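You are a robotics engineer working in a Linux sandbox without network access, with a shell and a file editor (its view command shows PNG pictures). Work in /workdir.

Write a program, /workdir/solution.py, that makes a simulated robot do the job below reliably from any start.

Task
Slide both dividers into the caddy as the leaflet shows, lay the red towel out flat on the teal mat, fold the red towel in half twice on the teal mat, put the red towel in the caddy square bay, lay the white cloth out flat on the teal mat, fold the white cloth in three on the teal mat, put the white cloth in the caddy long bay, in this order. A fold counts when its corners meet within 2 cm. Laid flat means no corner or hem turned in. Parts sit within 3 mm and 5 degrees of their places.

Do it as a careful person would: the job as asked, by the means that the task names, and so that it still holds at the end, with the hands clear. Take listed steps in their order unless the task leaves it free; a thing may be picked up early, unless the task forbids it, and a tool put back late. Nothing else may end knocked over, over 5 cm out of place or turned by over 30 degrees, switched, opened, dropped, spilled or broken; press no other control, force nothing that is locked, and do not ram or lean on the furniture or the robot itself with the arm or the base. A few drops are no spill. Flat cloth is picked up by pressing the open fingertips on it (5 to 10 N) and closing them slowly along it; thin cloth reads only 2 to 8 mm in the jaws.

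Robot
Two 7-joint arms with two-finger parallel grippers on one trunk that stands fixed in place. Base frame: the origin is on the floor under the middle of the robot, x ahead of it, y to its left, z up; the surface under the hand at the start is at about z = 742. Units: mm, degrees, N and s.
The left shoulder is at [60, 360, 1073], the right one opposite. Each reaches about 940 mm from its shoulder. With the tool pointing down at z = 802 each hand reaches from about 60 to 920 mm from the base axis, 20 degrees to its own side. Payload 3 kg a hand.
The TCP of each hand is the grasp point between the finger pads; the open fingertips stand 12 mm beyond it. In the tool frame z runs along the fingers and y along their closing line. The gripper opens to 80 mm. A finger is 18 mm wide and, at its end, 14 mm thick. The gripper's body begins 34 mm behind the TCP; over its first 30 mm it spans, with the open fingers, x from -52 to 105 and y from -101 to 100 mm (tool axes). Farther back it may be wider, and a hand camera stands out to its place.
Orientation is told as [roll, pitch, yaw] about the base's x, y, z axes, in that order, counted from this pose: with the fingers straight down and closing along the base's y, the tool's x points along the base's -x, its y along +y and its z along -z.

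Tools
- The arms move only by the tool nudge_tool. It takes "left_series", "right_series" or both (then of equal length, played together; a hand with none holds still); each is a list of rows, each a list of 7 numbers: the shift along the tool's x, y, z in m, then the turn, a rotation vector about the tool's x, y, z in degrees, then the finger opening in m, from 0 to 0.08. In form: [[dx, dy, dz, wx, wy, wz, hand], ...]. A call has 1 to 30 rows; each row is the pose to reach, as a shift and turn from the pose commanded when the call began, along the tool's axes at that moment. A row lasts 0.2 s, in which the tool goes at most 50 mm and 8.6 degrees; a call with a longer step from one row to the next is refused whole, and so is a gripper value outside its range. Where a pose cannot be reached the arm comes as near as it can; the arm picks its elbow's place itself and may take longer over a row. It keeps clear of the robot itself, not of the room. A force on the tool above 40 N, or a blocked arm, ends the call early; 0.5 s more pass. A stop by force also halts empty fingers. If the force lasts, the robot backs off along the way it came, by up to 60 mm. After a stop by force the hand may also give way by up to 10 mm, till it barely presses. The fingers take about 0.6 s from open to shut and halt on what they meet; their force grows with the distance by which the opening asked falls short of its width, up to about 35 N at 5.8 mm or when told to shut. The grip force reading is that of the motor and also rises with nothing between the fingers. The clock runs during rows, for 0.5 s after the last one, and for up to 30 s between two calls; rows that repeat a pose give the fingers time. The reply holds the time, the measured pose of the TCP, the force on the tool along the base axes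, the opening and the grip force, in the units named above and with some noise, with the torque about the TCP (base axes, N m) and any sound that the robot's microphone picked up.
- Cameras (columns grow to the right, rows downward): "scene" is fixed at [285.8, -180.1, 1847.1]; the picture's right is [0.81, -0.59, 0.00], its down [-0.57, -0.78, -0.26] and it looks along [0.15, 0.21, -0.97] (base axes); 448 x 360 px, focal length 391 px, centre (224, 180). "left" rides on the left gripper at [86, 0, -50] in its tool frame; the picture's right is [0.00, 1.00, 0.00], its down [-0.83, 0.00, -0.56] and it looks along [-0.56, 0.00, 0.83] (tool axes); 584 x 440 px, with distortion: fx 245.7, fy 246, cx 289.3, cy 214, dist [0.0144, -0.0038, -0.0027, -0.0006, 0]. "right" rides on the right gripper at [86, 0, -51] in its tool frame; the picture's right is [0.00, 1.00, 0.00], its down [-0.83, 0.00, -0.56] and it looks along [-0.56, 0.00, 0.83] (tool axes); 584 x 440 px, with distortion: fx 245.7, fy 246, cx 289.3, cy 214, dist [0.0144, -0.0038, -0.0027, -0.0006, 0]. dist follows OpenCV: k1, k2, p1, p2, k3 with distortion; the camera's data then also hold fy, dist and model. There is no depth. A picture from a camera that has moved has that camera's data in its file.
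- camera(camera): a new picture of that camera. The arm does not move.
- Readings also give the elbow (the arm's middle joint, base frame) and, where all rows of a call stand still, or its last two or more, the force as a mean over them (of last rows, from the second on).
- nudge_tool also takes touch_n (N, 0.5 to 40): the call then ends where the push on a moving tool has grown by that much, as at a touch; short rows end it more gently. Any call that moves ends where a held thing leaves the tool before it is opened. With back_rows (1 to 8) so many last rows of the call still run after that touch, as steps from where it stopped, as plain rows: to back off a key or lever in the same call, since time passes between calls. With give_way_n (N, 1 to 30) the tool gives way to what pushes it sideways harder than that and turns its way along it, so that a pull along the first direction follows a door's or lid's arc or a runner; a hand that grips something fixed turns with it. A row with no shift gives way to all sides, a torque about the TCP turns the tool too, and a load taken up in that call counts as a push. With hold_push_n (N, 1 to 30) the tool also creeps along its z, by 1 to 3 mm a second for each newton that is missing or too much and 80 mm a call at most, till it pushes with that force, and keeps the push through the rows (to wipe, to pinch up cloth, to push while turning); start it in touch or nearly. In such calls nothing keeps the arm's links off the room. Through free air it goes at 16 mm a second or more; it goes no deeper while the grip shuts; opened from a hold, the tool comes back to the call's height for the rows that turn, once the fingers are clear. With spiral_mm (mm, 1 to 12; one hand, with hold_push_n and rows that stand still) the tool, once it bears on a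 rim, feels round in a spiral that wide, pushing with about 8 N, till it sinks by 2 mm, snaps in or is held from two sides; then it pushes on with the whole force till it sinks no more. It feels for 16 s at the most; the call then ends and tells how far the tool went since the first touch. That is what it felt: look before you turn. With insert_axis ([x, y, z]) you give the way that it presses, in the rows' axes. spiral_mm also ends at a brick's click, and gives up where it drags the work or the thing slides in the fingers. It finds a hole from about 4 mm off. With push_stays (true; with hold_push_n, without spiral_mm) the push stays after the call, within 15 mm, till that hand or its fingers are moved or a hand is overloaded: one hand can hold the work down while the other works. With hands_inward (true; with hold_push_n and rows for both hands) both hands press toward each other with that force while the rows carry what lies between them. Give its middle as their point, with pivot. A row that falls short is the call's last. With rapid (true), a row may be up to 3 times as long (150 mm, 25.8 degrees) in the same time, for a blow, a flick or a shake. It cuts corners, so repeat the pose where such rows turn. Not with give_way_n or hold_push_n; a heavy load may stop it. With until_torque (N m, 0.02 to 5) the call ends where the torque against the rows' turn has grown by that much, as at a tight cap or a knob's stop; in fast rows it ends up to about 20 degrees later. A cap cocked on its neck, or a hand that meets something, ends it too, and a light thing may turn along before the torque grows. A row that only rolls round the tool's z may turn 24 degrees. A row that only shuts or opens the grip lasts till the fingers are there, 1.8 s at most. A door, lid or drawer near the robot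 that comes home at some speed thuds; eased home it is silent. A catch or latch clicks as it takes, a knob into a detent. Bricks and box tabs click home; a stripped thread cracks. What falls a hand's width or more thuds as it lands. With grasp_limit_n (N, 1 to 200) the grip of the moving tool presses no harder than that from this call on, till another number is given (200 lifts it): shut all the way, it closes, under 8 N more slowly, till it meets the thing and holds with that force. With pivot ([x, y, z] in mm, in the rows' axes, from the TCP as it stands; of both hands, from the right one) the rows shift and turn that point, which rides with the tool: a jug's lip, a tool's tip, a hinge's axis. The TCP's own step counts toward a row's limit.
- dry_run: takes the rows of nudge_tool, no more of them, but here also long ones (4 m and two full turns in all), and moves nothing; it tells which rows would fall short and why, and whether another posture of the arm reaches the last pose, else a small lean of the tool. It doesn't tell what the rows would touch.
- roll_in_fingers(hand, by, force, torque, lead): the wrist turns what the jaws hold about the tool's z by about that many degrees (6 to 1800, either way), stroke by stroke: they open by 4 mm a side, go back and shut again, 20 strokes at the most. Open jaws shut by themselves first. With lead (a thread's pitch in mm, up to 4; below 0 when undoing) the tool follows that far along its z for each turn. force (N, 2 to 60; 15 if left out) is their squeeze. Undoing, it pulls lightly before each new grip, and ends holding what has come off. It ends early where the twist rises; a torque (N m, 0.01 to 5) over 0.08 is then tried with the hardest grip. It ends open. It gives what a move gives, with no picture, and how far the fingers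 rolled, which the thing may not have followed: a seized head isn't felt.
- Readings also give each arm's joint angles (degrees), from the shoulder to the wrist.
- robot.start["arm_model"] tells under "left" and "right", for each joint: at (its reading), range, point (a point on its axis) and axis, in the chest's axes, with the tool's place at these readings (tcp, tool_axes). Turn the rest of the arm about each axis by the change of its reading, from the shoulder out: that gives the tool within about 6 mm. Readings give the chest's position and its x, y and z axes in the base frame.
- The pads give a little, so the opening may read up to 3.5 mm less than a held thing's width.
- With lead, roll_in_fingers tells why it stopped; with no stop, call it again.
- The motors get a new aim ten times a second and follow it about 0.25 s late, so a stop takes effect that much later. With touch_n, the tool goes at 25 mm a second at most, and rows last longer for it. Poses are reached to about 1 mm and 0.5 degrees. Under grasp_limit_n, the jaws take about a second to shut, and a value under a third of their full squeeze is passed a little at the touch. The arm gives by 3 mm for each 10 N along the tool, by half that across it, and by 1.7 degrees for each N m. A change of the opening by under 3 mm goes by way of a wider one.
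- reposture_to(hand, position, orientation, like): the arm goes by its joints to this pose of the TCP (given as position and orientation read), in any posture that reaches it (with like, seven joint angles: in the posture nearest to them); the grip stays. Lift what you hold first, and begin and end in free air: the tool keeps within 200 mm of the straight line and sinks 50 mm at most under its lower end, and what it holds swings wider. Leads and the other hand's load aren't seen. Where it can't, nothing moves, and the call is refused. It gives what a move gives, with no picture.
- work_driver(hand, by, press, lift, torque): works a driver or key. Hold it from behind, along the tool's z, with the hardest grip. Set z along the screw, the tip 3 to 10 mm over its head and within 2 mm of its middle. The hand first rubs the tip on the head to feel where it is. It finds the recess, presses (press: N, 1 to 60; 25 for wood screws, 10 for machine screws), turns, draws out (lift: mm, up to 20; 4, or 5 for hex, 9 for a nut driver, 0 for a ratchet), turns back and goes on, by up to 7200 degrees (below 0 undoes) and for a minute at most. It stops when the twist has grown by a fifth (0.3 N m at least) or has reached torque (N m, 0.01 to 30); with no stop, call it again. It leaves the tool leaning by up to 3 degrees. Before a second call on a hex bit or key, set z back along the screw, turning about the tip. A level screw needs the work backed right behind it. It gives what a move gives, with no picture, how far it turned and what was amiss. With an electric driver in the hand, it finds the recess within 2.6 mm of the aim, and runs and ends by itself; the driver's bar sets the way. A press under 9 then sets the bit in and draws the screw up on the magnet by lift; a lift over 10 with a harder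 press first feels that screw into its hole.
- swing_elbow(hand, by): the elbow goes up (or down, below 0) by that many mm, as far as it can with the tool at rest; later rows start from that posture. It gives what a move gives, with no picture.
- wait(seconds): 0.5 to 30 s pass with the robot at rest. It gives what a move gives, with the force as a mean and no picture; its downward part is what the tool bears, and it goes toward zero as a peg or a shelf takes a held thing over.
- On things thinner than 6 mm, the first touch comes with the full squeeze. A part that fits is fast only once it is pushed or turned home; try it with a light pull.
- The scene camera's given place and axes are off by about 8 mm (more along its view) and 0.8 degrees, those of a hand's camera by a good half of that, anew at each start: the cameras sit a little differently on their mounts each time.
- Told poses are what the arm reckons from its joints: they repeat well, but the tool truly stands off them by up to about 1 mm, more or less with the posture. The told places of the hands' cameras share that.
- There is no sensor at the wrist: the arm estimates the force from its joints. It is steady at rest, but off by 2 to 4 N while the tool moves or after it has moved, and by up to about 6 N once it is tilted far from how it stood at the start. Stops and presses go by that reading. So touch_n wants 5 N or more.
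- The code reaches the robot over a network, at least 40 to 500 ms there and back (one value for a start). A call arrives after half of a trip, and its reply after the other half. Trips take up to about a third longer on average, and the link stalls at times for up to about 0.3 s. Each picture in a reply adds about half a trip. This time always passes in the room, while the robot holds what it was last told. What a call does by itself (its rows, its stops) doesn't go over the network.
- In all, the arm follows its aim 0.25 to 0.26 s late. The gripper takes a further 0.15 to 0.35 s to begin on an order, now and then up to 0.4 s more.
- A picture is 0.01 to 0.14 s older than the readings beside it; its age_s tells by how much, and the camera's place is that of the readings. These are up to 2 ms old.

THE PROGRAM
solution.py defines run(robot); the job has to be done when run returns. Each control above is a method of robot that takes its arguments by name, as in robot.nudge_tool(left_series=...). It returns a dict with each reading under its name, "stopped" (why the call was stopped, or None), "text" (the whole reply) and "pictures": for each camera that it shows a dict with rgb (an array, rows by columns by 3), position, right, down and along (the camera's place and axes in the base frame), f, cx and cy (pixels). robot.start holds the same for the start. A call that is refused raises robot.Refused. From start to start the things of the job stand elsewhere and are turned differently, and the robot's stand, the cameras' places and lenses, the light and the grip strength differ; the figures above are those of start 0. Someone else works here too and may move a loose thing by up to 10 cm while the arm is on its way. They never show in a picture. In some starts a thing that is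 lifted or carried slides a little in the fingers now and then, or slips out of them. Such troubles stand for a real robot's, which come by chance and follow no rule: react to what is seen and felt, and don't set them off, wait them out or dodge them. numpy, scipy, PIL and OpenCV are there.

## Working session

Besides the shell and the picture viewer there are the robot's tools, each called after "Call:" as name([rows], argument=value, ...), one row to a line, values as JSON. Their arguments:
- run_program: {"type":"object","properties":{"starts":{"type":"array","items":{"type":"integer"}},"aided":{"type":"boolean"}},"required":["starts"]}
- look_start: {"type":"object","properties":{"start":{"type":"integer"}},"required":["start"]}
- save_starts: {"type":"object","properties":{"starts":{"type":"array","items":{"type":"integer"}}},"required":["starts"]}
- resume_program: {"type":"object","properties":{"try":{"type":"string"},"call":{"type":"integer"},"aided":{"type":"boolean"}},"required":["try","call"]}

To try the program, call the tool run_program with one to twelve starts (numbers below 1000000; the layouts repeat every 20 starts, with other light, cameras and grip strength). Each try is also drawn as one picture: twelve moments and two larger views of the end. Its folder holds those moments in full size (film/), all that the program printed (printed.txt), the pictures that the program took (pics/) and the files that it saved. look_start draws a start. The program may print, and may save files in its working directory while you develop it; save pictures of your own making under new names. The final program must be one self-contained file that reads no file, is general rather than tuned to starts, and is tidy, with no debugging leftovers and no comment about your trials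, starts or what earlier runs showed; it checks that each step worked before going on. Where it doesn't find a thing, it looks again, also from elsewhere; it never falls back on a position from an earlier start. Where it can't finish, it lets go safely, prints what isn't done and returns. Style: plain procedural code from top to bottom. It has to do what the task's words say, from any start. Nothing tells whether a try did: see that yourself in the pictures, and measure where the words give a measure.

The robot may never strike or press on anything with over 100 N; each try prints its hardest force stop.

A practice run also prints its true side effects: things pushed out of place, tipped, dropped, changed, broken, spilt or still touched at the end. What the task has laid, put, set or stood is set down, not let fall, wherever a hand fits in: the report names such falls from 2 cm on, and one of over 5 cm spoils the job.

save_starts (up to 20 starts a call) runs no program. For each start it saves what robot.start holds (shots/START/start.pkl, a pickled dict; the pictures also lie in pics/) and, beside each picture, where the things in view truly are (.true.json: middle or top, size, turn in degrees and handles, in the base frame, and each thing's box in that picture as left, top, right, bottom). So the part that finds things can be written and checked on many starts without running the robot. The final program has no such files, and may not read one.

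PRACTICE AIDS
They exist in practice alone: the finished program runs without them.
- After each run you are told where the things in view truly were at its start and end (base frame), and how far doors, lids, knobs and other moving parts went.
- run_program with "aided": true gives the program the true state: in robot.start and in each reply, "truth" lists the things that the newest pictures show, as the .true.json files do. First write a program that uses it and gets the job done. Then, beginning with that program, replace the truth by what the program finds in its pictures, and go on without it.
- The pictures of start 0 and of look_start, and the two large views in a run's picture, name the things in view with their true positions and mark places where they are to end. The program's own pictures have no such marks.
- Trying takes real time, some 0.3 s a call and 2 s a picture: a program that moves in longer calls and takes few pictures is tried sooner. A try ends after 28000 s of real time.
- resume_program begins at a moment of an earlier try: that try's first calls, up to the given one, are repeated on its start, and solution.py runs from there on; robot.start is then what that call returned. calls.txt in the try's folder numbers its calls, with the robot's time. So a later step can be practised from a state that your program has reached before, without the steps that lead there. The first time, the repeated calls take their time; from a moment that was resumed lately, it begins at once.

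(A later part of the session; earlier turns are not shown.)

```bash
cd /workdir/dev; sed -n 283,303p p60_cloth.py; cat p50_cloth_seeing.py dbg.py e28.py
```

```text
def best_hem(cloth, trailed):
    """The two corners most likely to be the ends of one hem that both hands can take, with a mark for how doubtful that is.

    trailed is the direction in which the cloth was last drawn; the hem that came last then is the likeliest to be clean.
    """
    border, hems = cloth["border"], []
    for first, second in itertools.permutations(corners_of(cloth), 2):
        chord = second["tip"] - first["tip"]
        length, inward = np.linalg.norm(chord), across(unit(chord))
        turn = wrapped(heading(chord) - 90, 10, 180)
        if not 0.48 * CLOTH_SIDE < length < 1.06 * CLOTH_SIDE or not -48 < turn < 68:
            continue
        between = np.roll(border, -first["index"], axis=0)[:(second["index"] - first["index"]) % len(border)]
        bulge = (between - first["tip"]) @ inward
        doubt = (first["flaw"] + second["flaw"] + abs(length - CLOTH_SIDE + 10) / 30 + max(-bulge.min() - 4, 0) / 10
                 + max(bulge.max() - 12, 0) / 20 + abs(turn) / 60 - inward @ trailed)
        if doubt > 16:
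            continue
        ends = dict(zip(HANDS, sorted((first, second), key=lambda corner: -corner["tip"] @ across(towards(turn)))))


# ---------------------------------------------------------------- seeing cloth

def white_mask(chart):
    """What is pale and colourless on the bench, leaving out the caddy and whatever stands behind the mat."""
    grey = colour_mask(chart["rgb"], "grey")
    parts = blobs(ndimage.binary_opening(~grey & chart["seen"] & (chart["rgb"].sum(axis=-1) > 90), iterations=3), 3000)
    if not parts:
        return np.zeros_like(grey)
    coloured, bench = np.any(parts, axis=0), np.zeros(grey.shape, np.uint8)
    cv2.fillConvexPoly(bench, cv2.convexHull(np.argwhere(coloured)[:, ::-1].astype(np.int32)), 1)
    size = CADDY_SIZE + 6
    for box in (box_corners(STATE["caddy"]["middle"], STATE["caddy"]["angle"], size, size, 0),
                box_corners(on_mat(MAT_SIZE[0] / 2 + 208, 0), mat_heading(), 400, MAT_SIZE[1], 0)):
        cv2.fillConvexPoly(bench, np.int32((box[:, :2] - chart["origin"]) / chart["grain"])[:, ::-1], 0)
    return grey & (bench > 0) & (chart["rgb"][..., 1] > 0.7 * np.median(chart["rgb"][coloured, 1]))


def spot_cloth(views, colour):
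    """The cloth's outline and shading, and whether all of it shows; glare, which moves from view to view, drops out."""
    middle = np.mean([view["place"] for view in views], axis=0)
    charts = [plan(view, STATE["mat"]["z"] + 2, middle, 380) for view in views]
    chart, seen = charts[0], np.all([chart["seen"] for chart in charts], axis=0)
    masks = [colour_mask(chart["rgb"], "red") if colour == "red" else white_mask(chart) for chart in charts]
    mask = ndimage.binary_opening(np.all(masks, axis=0) & seen, iterations=2)
    hidden = ~ndimage.binary_erosion(seen, iterations=3)
    shade = np.log(cv2.GaussianBlur(chart["rgb"].sum(axis=2), (0, 0), 1.0) + 20)
    found = []
    for part in blobs(mask, 6000)[:4]:
        part = cv2.morphologyEx(part.astype(np.uint8), cv2.MORPH_CLOSE, cv2.getStructuringElement(cv2.MORPH_ELLIPSE, (17, 17))) > 0
        border = resampled(outline(chart, part))
        inner = ndimage.binary_erosion(ndimage.binary_fill_holes(part), iterations=5)
        if box_round(border)[2] < 1.55 * CLOTH_SIDE and box_round(border)[3] > 45:
            found.append(dict(box_of(border), border=border, whole=not (part & hidden).any(),
                              points=chart["origin"] + np.argwhere(inner), shades=shade[inner]))
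    return max(found, key=lambda cloth: cloth["whole"], default=None)


def see_cloth(colour, near):
    """Look down on the cloth, which is thought to lie near this point."""
    for _ in range(4):
        hand = "left" if near[1] > -170 else "right"
        park(other(hand))
        asides = (80, -80) if colour == "white" and np.abs(from_mat(near)).max() > 70 else (0,)
        found = spot_cloth([look_down(hand, np.minimum(near + [0, aside], [620, 440]), 380) for aside in asides], colour)
        cloth = found or search(lambda view: spot_cloth([view], colour), CLOTH_NAME[colour])
        if found and cloth["whole"] and np.linalg.norm(cloth["middle"] - near) < 110:
            return cloth
        near = cloth["middle"]
    raise Trouble(f"the {CLOTH_NAME[colour]} is not seen whole")


def box_of(border):
    """The least rectangle round an outline, and how far its worst corner is from the outline."""
    middle, angle, length, width = box_round(border)
    gaps = [np.linalg.norm(border - corner[:2], axis=1).min() for corner in box_corners(middle, angle, length, width, 0)]
    return {"middle": middle, "angle": angle, "length": length, "width": width, "gap": max(gaps),
            "area": cv2.contourArea(border.astype(np.float32))}


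def unevenness(cloth, point, radius):
    """How much the cloth's shading varies round a point: about 0 where it lies smooth, 1 or more at a fold."""
    shades = cloth["shades"][np.linalg.norm(cloth["points"] - point, axis=1) < radius]
    return math.log((shades.std() + 0.004) / 0.016) if len(shades) > 20 else 2.0


def resampled(border, spacing=1.0):
    """A closed line, smoothed and with evenly spaced points."""
    border = ndimage.gaussian_filter1d(border.astype(float), 1.2, axis=0, mode="wrap")
    loop = np.vstack([border, border[:1]])
    run = np.concatenate([[0.0], np.cumsum(np.linalg.norm(np.diff(loop, axis=0), axis=1))])
    marks = np.arange(0, run[-1], spacing)
    return np.column_stack([np.interp(marks, run, loop[:, k]) for k in (0, 1)])


def corners_of(cloth):
    """The tips of an outline, in order round it, each with the two edges that leave it and a mark for how like a true corner it is."""
    border, count = cloth["border"], len(cloth["border"])
    ahead, behind = np.roll(border, -14, axis=0) - border, border - np.roll(border, 14, axis=0)
    bend = np.degrees(np.arctan2(behind[:, 0] * ahead[:, 1] - behind[:, 1] * ahead[:, 0], np.sum(ahead * behind, axis=1)))
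    corners = []
    for k in np.flatnonzero((bend > 42) & (bend == ndimage.maximum_filter1d(bend, 25, mode="wrap"))):
        edges, waviness = [], 0.0
        for way in (1, -1):
            points = border[(k + way * np.arange(4, 30)) % count]
            direction = np.linalg.svd(points - points.mean(axis=0), full_matrices=False)[2][0]
            direction *= np.sign(direction @ (points[-1] - points[0]))
            edges.append((points.mean(axis=0), direction))
            waviness += np.std((points - points.mean(axis=0)) @ across(direction))
        angle = (heading(edges[1][1]) - heading(edges[0][1])) % 360
        tip, bluntness = border[k], 10.0
        if 30 < angle < 140:
            meeting = edges[0][0] + edges[0][1] * np.linalg.solve(np.column_stack([edges[0][1], -edges[1][1]]), edges[1][0] - edges[0][0])[0]
            bluntness = np.linalg.norm(meeting - tip)
            tip = meeting if bluntness < 4 else tip
        flaw = abs(angle - 88) / 18 + waviness / 2 + max(bluntness - 2, 0) / 6 + 1.4 * unevenness(cloth, tip, 22)
        corners.append({"tip": tip, "index": k, "angle": angle, "inward": towards(heading(edges[0][1]) + angle / 2), "flaw": flaw})
    return corners


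# ---- debugging helpers (not part of the final program)
import pickle, time, json
_T0 = time.time()
_STARTS = [[440.7, 390.9, 1061.3, 482.9, -54.1, 1009.8], [567.7, 380.4, 1040.0, 558.8, -120.7, 1001.8], [484.6, 297.8, 989.7, 409.2, -33.4, 1062.1], [543.4, 417.4, 992.3, 481.3, -61.7, 1011.0], [444.5, 288.9, 980.6, 482.6, -48.0, 1041.8], [448.1, 360.9, 1049.0, 538.0, -112.3, 989.2], [492.8, 434.7, 1067.6, 621.3, -107.8, 1082.1], [507.5, 372.0, 1026.2, 482.2, -53.0, 1015.3], [522.2, 314.7, 1016.4, 407.7, -43.5, 1079.7], [492.3, 339.7, 1021.4, 600.6, -125.3, 1082.4], [548.1, 420.9, 1014.2, 406.9, -55.6, 1047.4], [482.6, 345.3, 1042.8, 408.4, -41.6, 1068.1], [538.2, 365.0, 1080.3, 478.6, -78.6, 1016.0], [399.6, 351.4, 1047.3, 577.4, -138.1, 985.7], [511.2, 396.5, 981.2, 581.6, -145.9, 1032.3], [469.8, 300.3, 1062.8, 667.0, -125.9, 1005.1], [430.6, 339.7, 1015.6, 409.0, -33.8, 1086.0], [574.8, 385.6, 1053.0, 409.4, -35.6, 1048.1], [544.4, 383.7, 1066.9, 615.1, -102.4, 1083.8], [452.5, 311.0, 1042.3, 614.8, -114.5, 1047.4]]
def variant(robot):
    p = np.array(robot.start["left_position"] + robot.start["right_position"])
    return int(np.argmin([np.linalg.norm(p - q) for q in _STARTS]))
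def log(*a):
    with open("log.txt", "a") as f:
        print("[%.0f|%.0f]" % (STATE["reading"]["time"], time.time() - _T0), *[np.round(x, 1).tolist() if isinstance(x, (np.ndarray, float, np.floating)) else x for x in a], file=f)
def show(tag="", hands=HANDS):
    r = STATE["reading"]
    log(tag, *[f"{h[0]}: {r[h+'_position']} {r[h+'_orientation']} F{r[h+'_wrist_force']} w{r[h+'_grip_width']} g{r[h+'_grasp_force']}" for h in hands], r["stopped"] or "")
def tfind(name, r=None):
    for t in (r or STATE["reading"]).get("truth") or []:
        if t["name"] == name: return t
def tshow(name, tag=""):
    t = tfind(name)
    if t and "own_corners" in t: log(tag, name, [[int(v) for v in c] for c in t["own_corners"]], "open", 100*t["lies_open"], "top", t["top_z"])
    elif t: log(tag, name, t.get("centre"), t.get("yaw"), t.get("tilt"))
    return t
def shot(cam, name):
    r = STATE["robot"].camera(camera=cam)
    q = dict(r["pictures"][cam]); q["truth"] = r.get("truth"); q["cam"] = cam
    q["read"] = {k: v for k, v in STATE["reading"].items() if k not in ("pictures", "truth", "arm_model")}
    pickle.dump(q, open(name + ".pkl", "wb"))
    if r.get("truth"): STATE["reading"]["truth"] = r["truth"]
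    return q
def dbegin(robot):
    STATE.update(robot=robot, reading=robot.start, grip={h: (0.0 if robot.start[h + "_grasp_force"] > 10 else robot.start[h + "_grip_width"]) for h in HANDS})
    STATE.update(balance={h: np.ones(3, np.float32) for h in HANDS}, mount={h: np.zeros(6) for h in HANDS}, mat={"z": SURFACE})
_N = [0]
def look(hand):
    _N[0] += 1
    r = STATE["robot"].camera(camera=hand)
    q = dict(r["pictures"][hand]); q["truth"] = r.get("truth"); q["cam"] = hand
    q["read"] = {k: v for k, v in STATE["reading"].items() if k not in ("pictures", "truth", "arm_model")}
    q["state"] = {k: v for k, v in STATE.items() if k not in ("robot", "reading")}
    import sys
    q["caller"] = [sys._getframe(k).f_code.co_name for k in (1, 2)]
    pickle.dump(q, open("v%03d.pkl" % _N[0], "wb"))
    if r.get("truth"): STATE["reading"]["truth"] = r["truth"]
    log("look", _N[0], hand, *q["caller"])
    return view_of(q, hand)
def watch_arm():
    j = np.radians(STATE["reading"]["left_joint angles"]); m = 316 * np.sin(-j[1]) * np.sin(j[0])
    if m > 105: log("WALL", int(m), position("left").astype(int).tolist(), np.degrees(j).astype(int).tolist())
def dcloth(colour, b, tag=""):
    log("CLOTH", _N[0], tag, b["middle"], b["angle"], "LxW", b["length"], b["width"], "gap", b["gap"], "area%", 100 * b["area"] / CLOTH_SIDE ** 2)
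    tshow(CLOTH_NAME[colour])
def quick(robot):
    """Stand-in for the survey: one calibration of the left camera."""
    STATE["mat"] = {"middle": np.array([525.0, 40.0]), "angle": 0.0, "length": 340.0, "width": 320.0, "z": 742.0}
    STATE["caddy"] = {"middle": np.array([510.0, -295.0]), "angle": 0.0}
    park("right"); calibrate("left")
def quickstate():
    STATE["mat"] = {"middle": np.array([525.0, 40.0]), "angle": 0.0, "length": 340.0, "width": 320.0, "z": 742.0}
    STATE["caddy"] = {"middle": np.array([510.0, -295.0]), "angle": 0.0}
def quick_dividers():
    """Open loop, for cloth experiments only."""
    park("right")
    for kind, y in (("long", 472.5), ("short", 417.0)):
        plate = standing_plate(kind, (510.0, y), 0.0, 794.0); goal = seated_plate(kind)
        held = take_divider("left", plate, goal)
        hover, pose = hand_for(held, goal, 70)
        go({"left": [(at(position("left"), hover[2]),), (hover, pose)]}, step=40.0)
        settle("left", *hand_for(held, goal, 42))
        move({"left": hand_for(held, goal, -2)}, step=5.0, touch_n=9); show("put " + kind, ["left"])
        set_grip({"left": 20.0}); go({"left": (position("left") + 90 * UP,)})
def quick_red_away():
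    grip = {"start": np.array([449.0, 309.0]), "end": np.array([449.0, 309.0]), "wide": 70.0, "pose": turned(-45)}
    pinch({"left": grip})
    move({"left": [(np.array([449.0, 309.0, 1000.0]),), (np.array([450.0, -225.0, 1000.0]), turned(-45)), (np.array([450.0, -225.0, 830.0]),)]})
    set_grip({"left": 60.0}); move({"left": (np.array([450.0, -225.0, 980.0]),)})
def run(robot):
    dbegin(robot); v=variant(robot)
    k=[0,2,3,4,5,6,9,10,11,12,14,16].index(v)
    red=dict(prefer=1.0,rounds=5,good=0.925,push=9,margin=[8,13][k%2],leans=[(-18,-6),(-18,-6),(-14,0)][k%3],rims=[(1.0,3.0),(3.0,8.0)][(k//2)%2],wide2=[60.0,46.0][k//6],
        bite=(34,28,36,[28,36][(k//3)%2]),fall=k%2,stowh=[24,16][(k//4)%2])
    white=dict(prefer=0.0,rounds=4,stowh=24,shots=0,zover=[-8,-3][k%2],wide=[60.0,52.0][k//6],bite=(34,28,[30,38][(k//2)%2],30),hover=(2,3,[3.6,4.6,4.0][k%3],6))
    quickstate()
    try: quick_dividers()
    except Trouble as t: log('DIV',t); set_grip({'left':40.0})
    feel_mat('left'); calibrate('left')
    for col,var in (('red',red),('white',white)):
        TUNE.update(var); log('VAR',col,{a:b for a,b in var.items() if a not in('prefer','rounds','good','shots','push')})
        try:
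            (do_red if col=='red' else do_white)()
            park('left'); look_down('right',bay_middle(col),300); log('CLOTH',_N[0],'END',bay_middle(col)); tshow(CLOTH_NAME[col])
        except Trouble as t:
            print('FAILED',t); log('FAILED',t); show()
            if col=='red':
                try:
                    let_go(); c=see_cloth('red',work_place())
                    if c['middle'][1]>-140:
                        pinch({'left':dict(face_grip(c['middle'],turned(-45)),wide=70.0)})
                        move({"left": [(at(c['middle'],1000.0),), (np.array([450.0, -225.0, 1000.0]), turned(-45)), (np.array([450.0, -225.0, 830.0]),)]})
                        set_grip({"left": 60.0}); move({"left": (np.array([450.0, -225.0, 980.0]),)})
                except Trouble as t: log('FAILED',t); return
```

```bash
cd /workdir/dev; cat p20_vision.py p30_survey.py
```

```text
# ---------------------------------------------------------------- seeing

def mounted(view, mount):
    """The view as seen from a camera that sits off its told place by mount (shift, then turn, in its own axes)."""
    place, frame = view["told"]
    return dict(view, place=place + frame @ mount[:3],
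                frame=frame @ Rotation.from_rotvec(mount[3:6], degrees=True).as_matrix())


def view_of(picture, hand):
    frame = Rotation.from_matrix(np.column_stack([picture["right"], picture["down"], picture["along"]])).as_matrix()
    lens = np.array([[picture["f"], 0, picture["cx"]], [0, picture.get("fy", picture["f"]), picture["cy"]], [0, 0, 1.0]])
    view = mounted({"rgb": np.asarray(picture["rgb"], np.float32) * STATE["balance"][hand],
                    "told": (np.array(picture["position"], float), frame),
                    "lens": lens, "dist": np.array(picture.get("dist", np.zeros(5)), float),
                    "tcp": position(hand), "tool": axes(hand), "opening": opening(hand)}, STATE["mount"][hand])
    view["free"] = clear_of_hand(view)
    return view


def look(hand):
    return view_of(STATE["robot"].camera(camera=hand)["pictures"][hand], hand)


def pixels_of(view, points):
    """Where the points show in the picture; points out of sight get a place outside it."""
    local = (np.asarray(points, float) - view["place"]) @ view["frame"]
    depth = np.maximum(local[..., 2], 1e-6)
    x, y = local[..., 0] / depth, local[..., 1] / depth
    excess = np.maximum(np.hypot(x, y) / 1.9, 1.0)
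    x, y = x / excess, y / excess
    k1, k2, p1, p2, k3 = view["dist"]
    r2 = x * x + y * y
    swell = 1 + r2 * (k1 + r2 * (k2 + r2 * k3))
    u = view["lens"][0, 0] * (x * swell + 2 * p1 * x * y + p2 * (r2 + 2 * x * x)) + view["lens"][0, 2]
    v = view["lens"][1, 1] * (y * swell + 2 * p2 * x * y + p1 * (r2 + 2 * y * y)) + view["lens"][1, 2]
    return np.stack([u, v], axis=-1)


def rays_of(view, pixels):
    flat = cv2.undistortPoints(np.asarray(pixels, float).reshape(-1, 1, 2), view["lens"], view["dist"]).reshape(-1, 2)
    return np.column_stack([flat, np.ones(len(flat))]) @ view["frame"].T


def on_plane(view, pixels, point, normal=UP):
    """Where the pixels' rays meet the plane through the point."""
    rays = rays_of(view, pixels)
    return view["place"] + rays * ((np.asarray(point) - view["place"]) @ normal / (rays @ normal))[:, None]


def sample(image, pixels, outside=0.0):
    pixels = np.asarray(pixels, np.float32)
    return cv2.remap(image, pixels[..., 0].copy(), pixels[..., 1].copy(), cv2.INTER_LINEAR,
                     borderMode=cv2.BORDER_CONSTANT, borderValue=(outside,) * 3)


def tints(rgb):
    """Redness and blueness against green, each between -1 and 1 and free of brightness."""
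    red, green, blue = np.moveaxis(cv2.GaussianBlur(rgb, (0, 0), 0.8), -1, 0)
    return (red - green) / (red + green + 6), (blue - green) / (blue + green + 6)


def light(view, weights):
    """A mix of the colour channels in linear light, in which blurred edges keep their place."""
    return (128 * (view["rgb"] / 128) ** 2.1) @ np.float32(weights)


def colour_mask(rgb, colour):
    redness, blueness = tints(rgb)
    if colour == "teal":
        return (redness < -0.17) & (blueness > -0.2)
    if colour == "yellow":
        return (blueness < -0.6) & (redness < 0.4)
    if colour == "red":
        return (redness + 0.6 * blueness > 0.13) & (redness > 0.12) & (blueness > -0.45)
    neutral = (redness > -0.12) & (redness < 0.16) & (blueness > -0.15 + 0.2 * np.maximum(redness, 0))
    return neutral & (rgb.sum(axis=-1) > 12)


def blobs(mask, least):
    """The connected parts of a mask that have at least so many pixels, largest first."""
    count, labels, stats, _ = cv2.connectedComponentsWithStats(mask.astype(np.uint8), connectivity=4)
    order = 1 + np.argsort(-stats[1:, cv2.CC_STAT_AREA])
    return [labels == k for k in order if stats[k, cv2.CC_STAT_AREA] >= least]


def clear_of_hand(view):
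    """The part of a hand's picture that its own fingers and body leave free."""
    free = np.ones(view["rgb"].shape[:2], np.uint8)
    half = view["opening"] / 2
    for side in (-1, 1):
        for box in ([(x, y, z) for x in (-14, 14) for y in (half - 4, half + 19) for z in (-14, 16)],
                    [(x, y, z) for x in (-16, 17) for y in (half + 2, half + 33) for z in (-6, -36)]):
            corners = view["tcp"] + np.array(box) * [1, side, 1] @ view["tool"].T
            cv2.fillConvexPoly(free, cv2.convexHull(pixels_of(view, corners).astype(np.int32)), 0)
    body = view["tcp"] + np.array([[24, 0, -29]]) @ view["tool"].T
    free[max(int(pixels_of(view, body)[0, 1]), 0):] = 0
    return free


def plan(view, z, middle, half, grain=1.0):
    """A picture of the plane at height z from straight above: rows run along x, columns along y."""
    ticks = np.arange(-half, half + grain / 2, grain)
    xs, ys = np.meshgrid(middle[0] + ticks, middle[1] + ticks, indexing="ij")
    pixels = pixels_of(view, np.stack([xs, ys, np.full_like(xs, z)], axis=-1))
    return {"rgb": sample(view["rgb"], pixels), "seen": sample(view["free"].astype(np.float32), pixels) > 0.99,
            "origin": np.asarray(middle[:2], float) - half, "grain": grain}


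def outline(chart, mask):
    """The outer border of a mask in a plan, as points in the base frame, counter-clockwise."""
    borders, _ = cv2.findContours(mask.astype(np.uint8), cv2.RETR_EXTERNAL, cv2.CHAIN_APPROX_NONE)
    points = chart["origin"] + max(borders, key=len)[:, 0, ::-1] * chart["grain"]
    return points if cv2.contourArea(points.astype(np.float32), True) > 0 else points[::-1]


def box_round(points):
    """Middle, heading of the longer side, length and width of the least rectangle round the points."""
    middle, (length, width), angle = cv2.minAreaRect(np.asarray(points, np.float32))
    if length < width:
        length, width, angle = width, length, angle + 90
    return np.array(middle, float), wrapped(angle, 0, 180), length, width


def box_corners(middle, angle, length, width, z):
    along = towards(angle)
    return np.array([at(middle + a * along * length / 2 + b * across(along) * width / 2, z)
                     for a, b in ((-1, -1), (1, -1), (1, 1), (-1, 1))])


def edge_pixels(view, signal, start, end, inward, search, least):
    """Where the signal rises most steeply towards the inside, near the picture of the line from start to end."""
    shares = np.linspace(0.06, 0.94, 40)[:, None]
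    points = start + (end - start) * shares
    base = pixels_of(view, points)
    run = pixels_of(view, points + unit(end - start)) - base
    normal = np.column_stack([-run[:, 1], run[:, 0]]) / np.maximum(np.linalg.norm(run, axis=1), 1e-9)[:, None]
    normal *= np.sign(np.sum(normal * (pixels_of(view, points + inward) - base), axis=1))[:, None]
    offsets = np.arange(-search - 2, search + 2.01, 0.25)
    grid = base[:, None] + normal[:, None] * offsets[:, None]
    sideways = normal[:, None, ::-1] * [1, -1]
    profiles = np.mean([sample(signal, grid + k * sideways) for k in (-2, -1, 0, 1, 2)], axis=0)
    slopes = 4 * ndimage.gaussian_filter1d(profiles, 3.0, axis=1, order=1)
    peaks = 1 + np.argmax(slopes[:, 1:-1], axis=1)
    before, top, after = (slopes[np.arange(len(base)), peaks + k] for k in (-1, 0, 1))
    found = offsets[peaks] + 0.125 * (after - before) / np.maximum(2 * top - before - after, 1e-6)
    free = sample(view["free"].astype(np.float32), grid).min(axis=1) > 0.99
    return (base + normal * found[:, None])[free & (np.abs(found) < search) & (top > least)]


def misses(view, pixels, start, end):
    """How many pixels each of these lies off the picture of the line from start to end."""
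    if not len(pixels):
        return np.zeros(0)
    return rays_of(view, pixels) @ unit(np.cross(start - view["place"], end - view["place"])) * view["lens"][0, 0]


# ---------------------------------------------------------------- the bench, the mat and the caddy

def lift_clear(hands):
    """Raise low hands straight up, clear of everything on the bench."""
    clear = STATE["mat"]["z"] + 150
    low = {hand: (at(position(hand), clear),) for hand in hands if position(hand)[2] < clear - 10}
    if low:
        move(low)


def park(*hands):
    """Raise the hands and draw them back to their own sides."""
    lift_clear(hands)
    for hand in hands:
        place = np.array([410.0, 470.0 * SIDE[hand], STATE["mat"]["z"] + 270])
        if np.linalg.norm(position(hand) - place) < 10:
            continue
        if not holding(hand):
            swing(hand, place, turned(-30 * SIDE[hand]))
        if np.linalg.norm(position(hand) - place) > 10:
            move({hand: (place, turned(-30 * SIDE[hand]))})


def let_go():
    """Set down on the mat whatever the hands hold, and draw them back."""
    for hand in HANDS:
        if holding(hand):
            if not holding(other(hand)):
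                park(other(hand))
                over = at(STATE["mat"]["middle"], max(position(hand)[2], STATE["mat"]["z"] + 150))
                move({hand: [(at(position(hand), over[2]),), (over, turned())]})
            lowering = {each: (at(position(each), STATE["mat"]["z"] + TIP + 6),) for each in HANDS if holding(each)}
            move(lowering, step=5.0, touch_n=8)
            set_grip({each: 40.0 for each in lowering}, 2)
    park(*HANDS)


def look_down(hand, xy, height, yaw=0.0):
    """A picture from that high over a point of the bench."""
    place, pose = camera_pose(at(xy, STATE["mat"]["z"] + height), yaw)
    lift_clear([hand])
    if abs(elbow_offset(hand)) > 25:
        swing(hand, place, pose)
    go({hand: (place, pose, 80.0)}, rest=1)
    return look(hand)


def search(finder, what, hands=HANDS):
    """Look over the bench, from one place after another, until the finder gives something."""
    for x, y, height in ((520, 290, 450), (500, 130, 480), (650, 400, 480), (400, 480, 420)):
        for hand in (hand for hand in hands if not holding(hand)):
            if abs(position(other(hand))[1]) < 380 and y < 250:
                park(other(hand))
            found = finder(look_down(hand, (x, y * SIDE[hand]), height))
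            if found is not None:
                return found
    raise Trouble(f"the {what} was not found")


def spot_mat(view):
    chart = plan(view, STATE["mat"]["z"], view["place"], 600, 2.0)
    for part in blobs(colour_mask(chart["rgb"], "teal"), 10000)[:1]:
        middle, angle, length, width = box_round(outline(chart, part))
        if width > 0.75 * MAT_SIZE[1]:
            return {"middle": middle, "angle": angle, "length": length, "width": width, "z": STATE["mat"]["z"]}
    return None


def feel_mat(hand):
    """Find the mat's height by resting the shut fingertips on it."""
    mat = STATE["mat"]
    go({hand: [(at(mat["middle"], mat["z"] + 160), turned(), 0.0), (at(mat["middle"], mat["z"] + TIP + 18),)]}, rest=1)
    if not move({hand: (at(mat["middle"], mat["z"] - 10),)}, step=3.0, touch_n=6):
        raise Trouble("the mat was not felt")
    play({hand: [(position(hand), axes(hand), 0.0)] * 6}, hold_push_n=6)
    show("felt", [hand])  #D
    mat["z"] = position(hand)[2] - TIP - 0.5
    go({hand: (position(hand) + 100 * UP, None, 80.0)})


def calibrate(hand):
    """Find how the hand's camera truly sits, and the mat's place, from views of the mat's edges."""
    mat = STATE["mat"]
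    views = []
    for ahead, height, yaw, pitch in ((0, 350, -75 * SIDE[hand], 24), (0, 350, 75 * SIDE[hand], 24),
                                      (-140, 220, 0, -3), (35, 260, 0, 36)):
        go({hand: camera_pose(at(mat["middle"] + [ahead, 0], mat["z"] + height), yaw, pitch)}, rest=1)
        views.append(look(hand))
    guess = np.array([0, 0, 0, 0, 0, 0, *mat["middle"], mat["angle"], mat["length"], mat["width"], mat["z"]], float)
    for reach in (22, 6, 2.5):
        corners = box_corners(guess[6:8], *guess[8:])
        edges = [(view, k, edge_pixels(mounted(view, guess), light(view, (-1, 1, 0)), corners[k - 1], corners[k],
                                       unit(2 * corners.mean(axis=0) - corners[k - 1] - corners[k]), reach, 3))
                 for view in views for k in range(4)]

        def errors(values):
            box = box_corners(values[6:8], *values[8:])
            return np.concatenate([misses(mounted(view, values), pixels, box[k - 1], box[k]) for view, k, pixels in edges]
                                  + [values[:3] / 20, values[3:6] / 2, [2 * (values[11] - mat["z"])]])

        guess = least_squares(errors, guess, loss="soft_l1", f_scale=0.3).x
    if np.sum(np.abs(errors(guess)) < 0.5) < 250:
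        raise Trouble(f"the {hand} camera could not be set by the mat's edges")
    STATE["mount"][hand] = guess[:6]
    STATE["mat"] = {"middle": guess[6:8], "angle": guess[8], "length": guess[9], "width": guess[10], "z": mat["z"]}
    log("calibrated", hand, guess)  #D
    tint = np.median(views[0]["rgb"][colour_mask(views[0]["rgb"], "teal")], axis=0)
    STATE["balance"][hand] = np.float32(MAT_TINT * tint[1] / tint)


def mat_heading():
    return wrapped(STATE["mat"]["angle"], 0, 90)


def on_mat(ahead, left):
    """A point given from the mat's middle, along its sides."""
    return STATE["mat"]["middle"] + ahead * towards(mat_heading()) + left * across(towards(mat_heading()))


def rim_level():
    return STATE["mat"]["z"] - MAT_THICKNESS + CADDY_HEIGHT


def spot_caddy(view):
    """The caddy's rough place: a grey square with coloured bench all round it."""
    grain = 4.0
    chart = plan(view, rim_level(), view["place"], 560, grain)
    grey = np.where(chart["seen"], 2.0 * colour_mask(chart["rgb"], "grey") - 1, 0).astype(np.float32)
    ticks = np.arange(-60, 61) * grain
    xs, ys = np.meshgrid(ticks, ticks, indexing="ij")
    best = (0.0, None)
    for angle in range(-45, 45, 3):
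        c, s = towards(angle)
        inside = CADDY_SIZE / 2 - np.maximum(np.abs(c * xs + s * ys), np.abs(c * ys - s * xs))
        band, ring = (inside > 0) & (inside < 40), (inside < 0) & (inside > -14)
        score = cv2.filter2D(grey, -1, np.float32(band / band.sum() - ring / ring.sum()), borderType=cv2.BORDER_CONSTANT)
        if score.max() > best[0]:
            cell = np.array(np.unravel_index(np.argmax(score), score.shape))
            best = (score.max(), {"middle": chart["origin"] + cell * grain, "angle": float(angle)})
    return best[1] if best[0] > 1.1 else None


def fit_caddy(view, caddy):
    """The caddy's exact place, from the outline of its rounded rim; None if the picture does not bear it out."""
    signal = -np.abs(light(view, (1, -1, 0))) - np.abs(light(view, (0, 1, -1)))
    yellow = ndimage.binary_dilation(colour_mask(view["rgb"], "yellow"), iterations=2)
    view = dict(view, free=view["free"] & ~yellow)
    guess = np.array([*caddy["middle"], caddy["angle"], 0.0])

    def sides(values):
        for k in range(4):
            outward = towards(values[2] + 90 * k)
            from_outside = (view["place"][:2] - values[:2]) @ outward > CADDY_SIZE / 2
            z = rim_level() + values[3] - (CADDY_HEIGHT - 2 if from_outside else 2)
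            middle = values[:2] + outward * (CADDY_SIZE / 2 - 2)
            yield at(middle - 150 * across(outward), z), at(middle + 150 * across(outward), z), at(outward, 0)

    for reach in (12, 4, 2):
        edges = [edge_pixels(view, signal, start + 2 * outward, end + 2 * outward, -outward, reach, 2.5)
                 for start, end, outward in sides(guess)]

        def errors(values):
            parts = [[values[3] / 2], (values[:3] - guess[:3]) / 100]
            for pixels, (start, end, outward) in zip(edges, sides(values)):
                clear = unit(np.cross(end - start, start - view["place"]))
                clear *= 2 * np.sign(clear @ outward)
                parts.append(misses(view, pixels, start + clear, end + clear))
            return parts

        guess = least_squares(lambda values: np.concatenate(errors(values)), guess, loss="cauchy", f_scale=0.5).x
    agreeing = [np.sum(np.abs(part) < 0.8) for part in errors(guess)[2:]]
    if sorted(agreeing)[1] < 6 or sum(agreeing) < 40:
        return None
    return {"middle": guess[:2], "angle": guess[2]}


def in_caddy(caddy, along, left):
    """A point given in the caddy's own axes: along the long divider, and towards the short one's side."""
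    return caddy["middle"] + along * towards(caddy["angle"]) + left * across(towards(caddy["angle"]))


def ribs_show(view, caddy):
    """How plainly ribs show where the leaflet has the three slots, on walls that are otherwise smooth."""
    wall = CADDY_SIZE / 2 - 8
    shade = np.log(cv2.GaussianBlur(view["rgb"].mean(axis=2), (0, 0), 0.6) + 8)
    total = 0.0
    for slot, run in (((-wall, LONG_SLOT), (0, 1)), ((wall, LONG_SLOT), (0, 1)), ((SHORT_SLOT, wall), (1, 0))):
        grid = [[at(in_caddy(caddy, *(np.array(slot) + k * np.array(run))), rim_level() - depth) for k in range(-14, 15)]
                for depth in range(4, 28, 4)]
        total += np.abs(np.diff(sample(shade, pixels_of(view, grid)), axis=1)).mean()
    return total


def find_caddy():
    """Find the caddy and which way round it stands."""
    for height in (360, 420):
        caddy = search(spot_caddy, "caddy", ("right", "left"))
        hand = nearer_hand(caddy["middle"])
        hand = other(hand) if holding(hand) else hand
        park(other(hand))
        view = look_down(hand, caddy["middle"], height)
        caddy = fit_caddy(view, spot_caddy(view) or caddy)
        if caddy is not None:
            ways = [dict(caddy, angle=wrapped(caddy["angle"] + turn)) for turn in (0, 90, 180, 270)]
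            STATE["caddy"] = max(ways, key=lambda way: ribs_show(view, way))
            return
    raise Trouble("the caddy's rim was not made out")


def survey():
    """Find the mat, set both cameras by it, and find the caddy."""
    STATE["mat"] = search(spot_mat, "teal mat")
    for hand in ("right", "left"):
        park(other(hand))
        if hand == "right":
            feel_mat(hand)
        calibrate(hand)
    park("left")
    find_caddy()
```

```bash
cd /workdir/dev; cat brief.py; cat /tmp/f2.py /tmp/f1.py; ls ../runs | tail -30
```

```text
# usage: brief.py run : one compact line per event
exec(open('/workdir/dev/off.py').read())
import ast
def corners(l): return np.array(ast.literal_eval(l[l.index('[[',):l.index(']]')+2]),float)
for d in runs(int(sys.argv[1])):
    s=d.split('start')[1]
    if sys.argv[2:] and s not in sys.argv[2:]: continue
    L=[l.strip().split(' ',1)[1].strip() for l in open(d+'/log.txt') if l.startswith('[')]; out=[]; tag=''
    for l in L:
        w=l.split()
        if not w: continue
        if w[0]=='VAR': out.append('\n  '+l[4:].replace("'","").replace(' ',''))
        elif w[0]=='CLOTH':
            tag=w[2] if w[2] in('F1','F2','END') else ''
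            m=re.search(r'\] (\S+) LxW (\S+) (\S+) gap (\S+) area% (\S+)',l)
            if m: ang=float(m[1]); size=f"{float(m[2]):.0f}x{float(m[3]):.0f}g{float(m[4]):.0f}a{float(m[5]):.0f}"
            else: size=''; ang=0.0
        elif '[[' in l and ('red towel' in l or 'white cloth' in l) and w[0]!='hang':
            c=corners(l); op=re.search(r'open (\d+)',l)[1]; red='red' in l
            if not tag: out.append(f"[{size} {op}%]"); prev=c
            elif red:
                D=np.linalg.norm(c[:,None]-c[None],axis=2); D2=np.linalg.norm(c[:,None,:2]-c[None,:,:2],axis=2)
                if tag=='F1':
                    a=towards(wrapped(ang,45,180)); F=np.column_stack([a,across(a)]); o=np.argsort(c[:,:2]@a); pr=[sorted(o[k:k+2],key=lambda i:prev[i,0]) for k in (2,0)]
                    out.append("\n   far-near "+str([((c[f]-c[n])[:2]@F).astype(int).tolist() for n,f in pr]).replace(' ',''))
                if tag=='F1': out.append(f"F1 {size} miss {np.sort((D+np.eye(4)*999).min(1))[[0,3]].round().astype(int)} flat{np.sort((D2+np.eye(4)*999).min(1))[[0,3]].round().astype(int)}")
                else:
                    a=towards(0); q=np.column_stack([(c-c[c[:,2].argmin()])[:,:2]@np.column_stack([a,across(a)]),c[:,2]-742]).astype(int)
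                    out.append(f"\n   {tag} {size} max {D.max():.0f}/{D2.max():.0f} {q.tolist()} top {l.split()[-1]}".replace(', ',','))
            else:
                a=towards(wrapped(ang,0,90) if tag=='F1' else 90); q=lambda i,j:[int(v) for v in (*((c[j]-c[i])[:2]@np.column_stack([a,across(a)])),c[j,2]-c[i,2])]
                out.append(f"\n   {tag} {size} L{q(0,3)} R{q(1,2)} top {l.split()[-1]}".replace(', ',',')+(f" at{c.mean(0)[:2].astype(int)}" if tag=='END' else ''))
        elif w[0] in('LAY','FETCH','DRAW','UNFOLD','SMOOTH'): out.append(w[0])
        elif w[0]=='WALL': out.append('W'+w[1])
        elif w[0]=='GRIPS': out.append('G'+w[-1][:5])
        elif w[0]=='JOLT': out.append('j')
        elif w[0]=='raised': out.append('('+' '.join(w[1:-1])+')')
        elif w[0]=='STOP' and 'changed by as much' not in l: out.append('STOP:'+l[16:80])
        elif w[0] in('TROUBLE','FAILED','DIV','NOT','CHECK'): out.append(l[:80])
    print(s,' '.join(out))
exec(open('/workdir/dev/off.py').read())
ims=[]
for d in runs(int(sys.argv[1])):
    row=[]
    fs=sorted(glob.glob(d+'/t_*'))
    L=[l.split() for l in open(d+'/log.txt')]
    f2=[f for f in fs if f[-5]=='2'][:2]
    for f in f2:
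        im=np.array(pickle.load(open(f,'rb'))['rgb']).astype(np.float32)[100:420,129:449]; im=255*(im/255)**0.7
        im=np.clip(cv2.resize(im,(170,170),interpolation=cv2.INTER_AREA),0,255).astype(np.uint8); cv2.putText(im,d[14:]+' '+f[-6:-4],(2,12),0,0.45,(255,255,0),1); row.append(im)
    for l in L:
      if l[1:2]==['CLOTH'] and l[3] in('F2','END') and len(row)<4 and 'white' not in L[L.index(l)+1]:
        v=loadv(d,int(l[2])); txt=' '.join(l); mid=np.array(eval(txt[txt.index('[',2):txt.index(']',txt.index('[',2))+1]))
        c=plan(v,748,mid,110,1.0); im=np.clip(c['rgb']*1.3,0,255).astype(np.uint8).copy()
        for t in v['truth'].values():
            for p in t.get('own_corners',[]): cv2.circle(im,tuple(int(x) for x in ((np.array(p[:2])-c['origin']))[::-1]),2,(0,255,0))
        row.append(cv2.resize(im[::-1,::-1].copy(),(170,170),interpolation=cv2.INTER_AREA))
    if row: ims+=row+[np.zeros((170,170,3),np.uint8)]*(4-len(row))
tile(ims,8,'v/a.png')
exec(open('/workdir/dev/off.py').read())
import ast
def corners(l): return np.array(ast.literal_eval(l[l.index('[[',):l.index(']]')+2]),float)
for n in sys.argv[1:]:
  for d in runs(int(n)):
    L=open(d+'/log.txt').read().split('\n')
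    for i,l in enumerate(L):
        if ' F1 ' in l and 'red towel' in L[i+1]:
            c=corners(L[i+1]); ang=float(re.search(r'\] (\S+) LxW',l[20:])[1]); a=towards(wrapped(ang,45,180)); F=np.column_stack([a,across(a)])
            prev=[m for m in L[:i] if 'red towel [[' in m][-1]; p=corners(prev)
            out=[]
            for side in (1,-1):
                idx=[k for k in range(4) if np.sign(p[k,1]-p[:,1].mean())==side]
                if len(idx)!=2: continue
                far,near=sorted(idx,key=lambda k:-p[k,0])
                out.append((np.r_[(c[far]-c[near])[:2]@F,c[far,2]-742,c[near,2]-742]).astype(int).tolist())
            print(d[-8:],re.search(r'open (\d+)',prev)[1],'pre z',(p[:,2]-742).astype(int).tolist(),'far-near (along,left,zfar,znear) L,R:',out,l[l.index('LxW'):])
027_start4
027_start5
027_start6
027_start9
028_start9
029_start9
030_start0
030_start10
030_start11
030_start12
030_start14
030_start16
030_start2
030_start3
030_start4
030_start5
030_start6
030_start9
031_start0
031_start10
031_start11
031_start12
031_start14
031_start16
031_start2
031_start3
031_start4
031_start5
031_start6
031_start9
```

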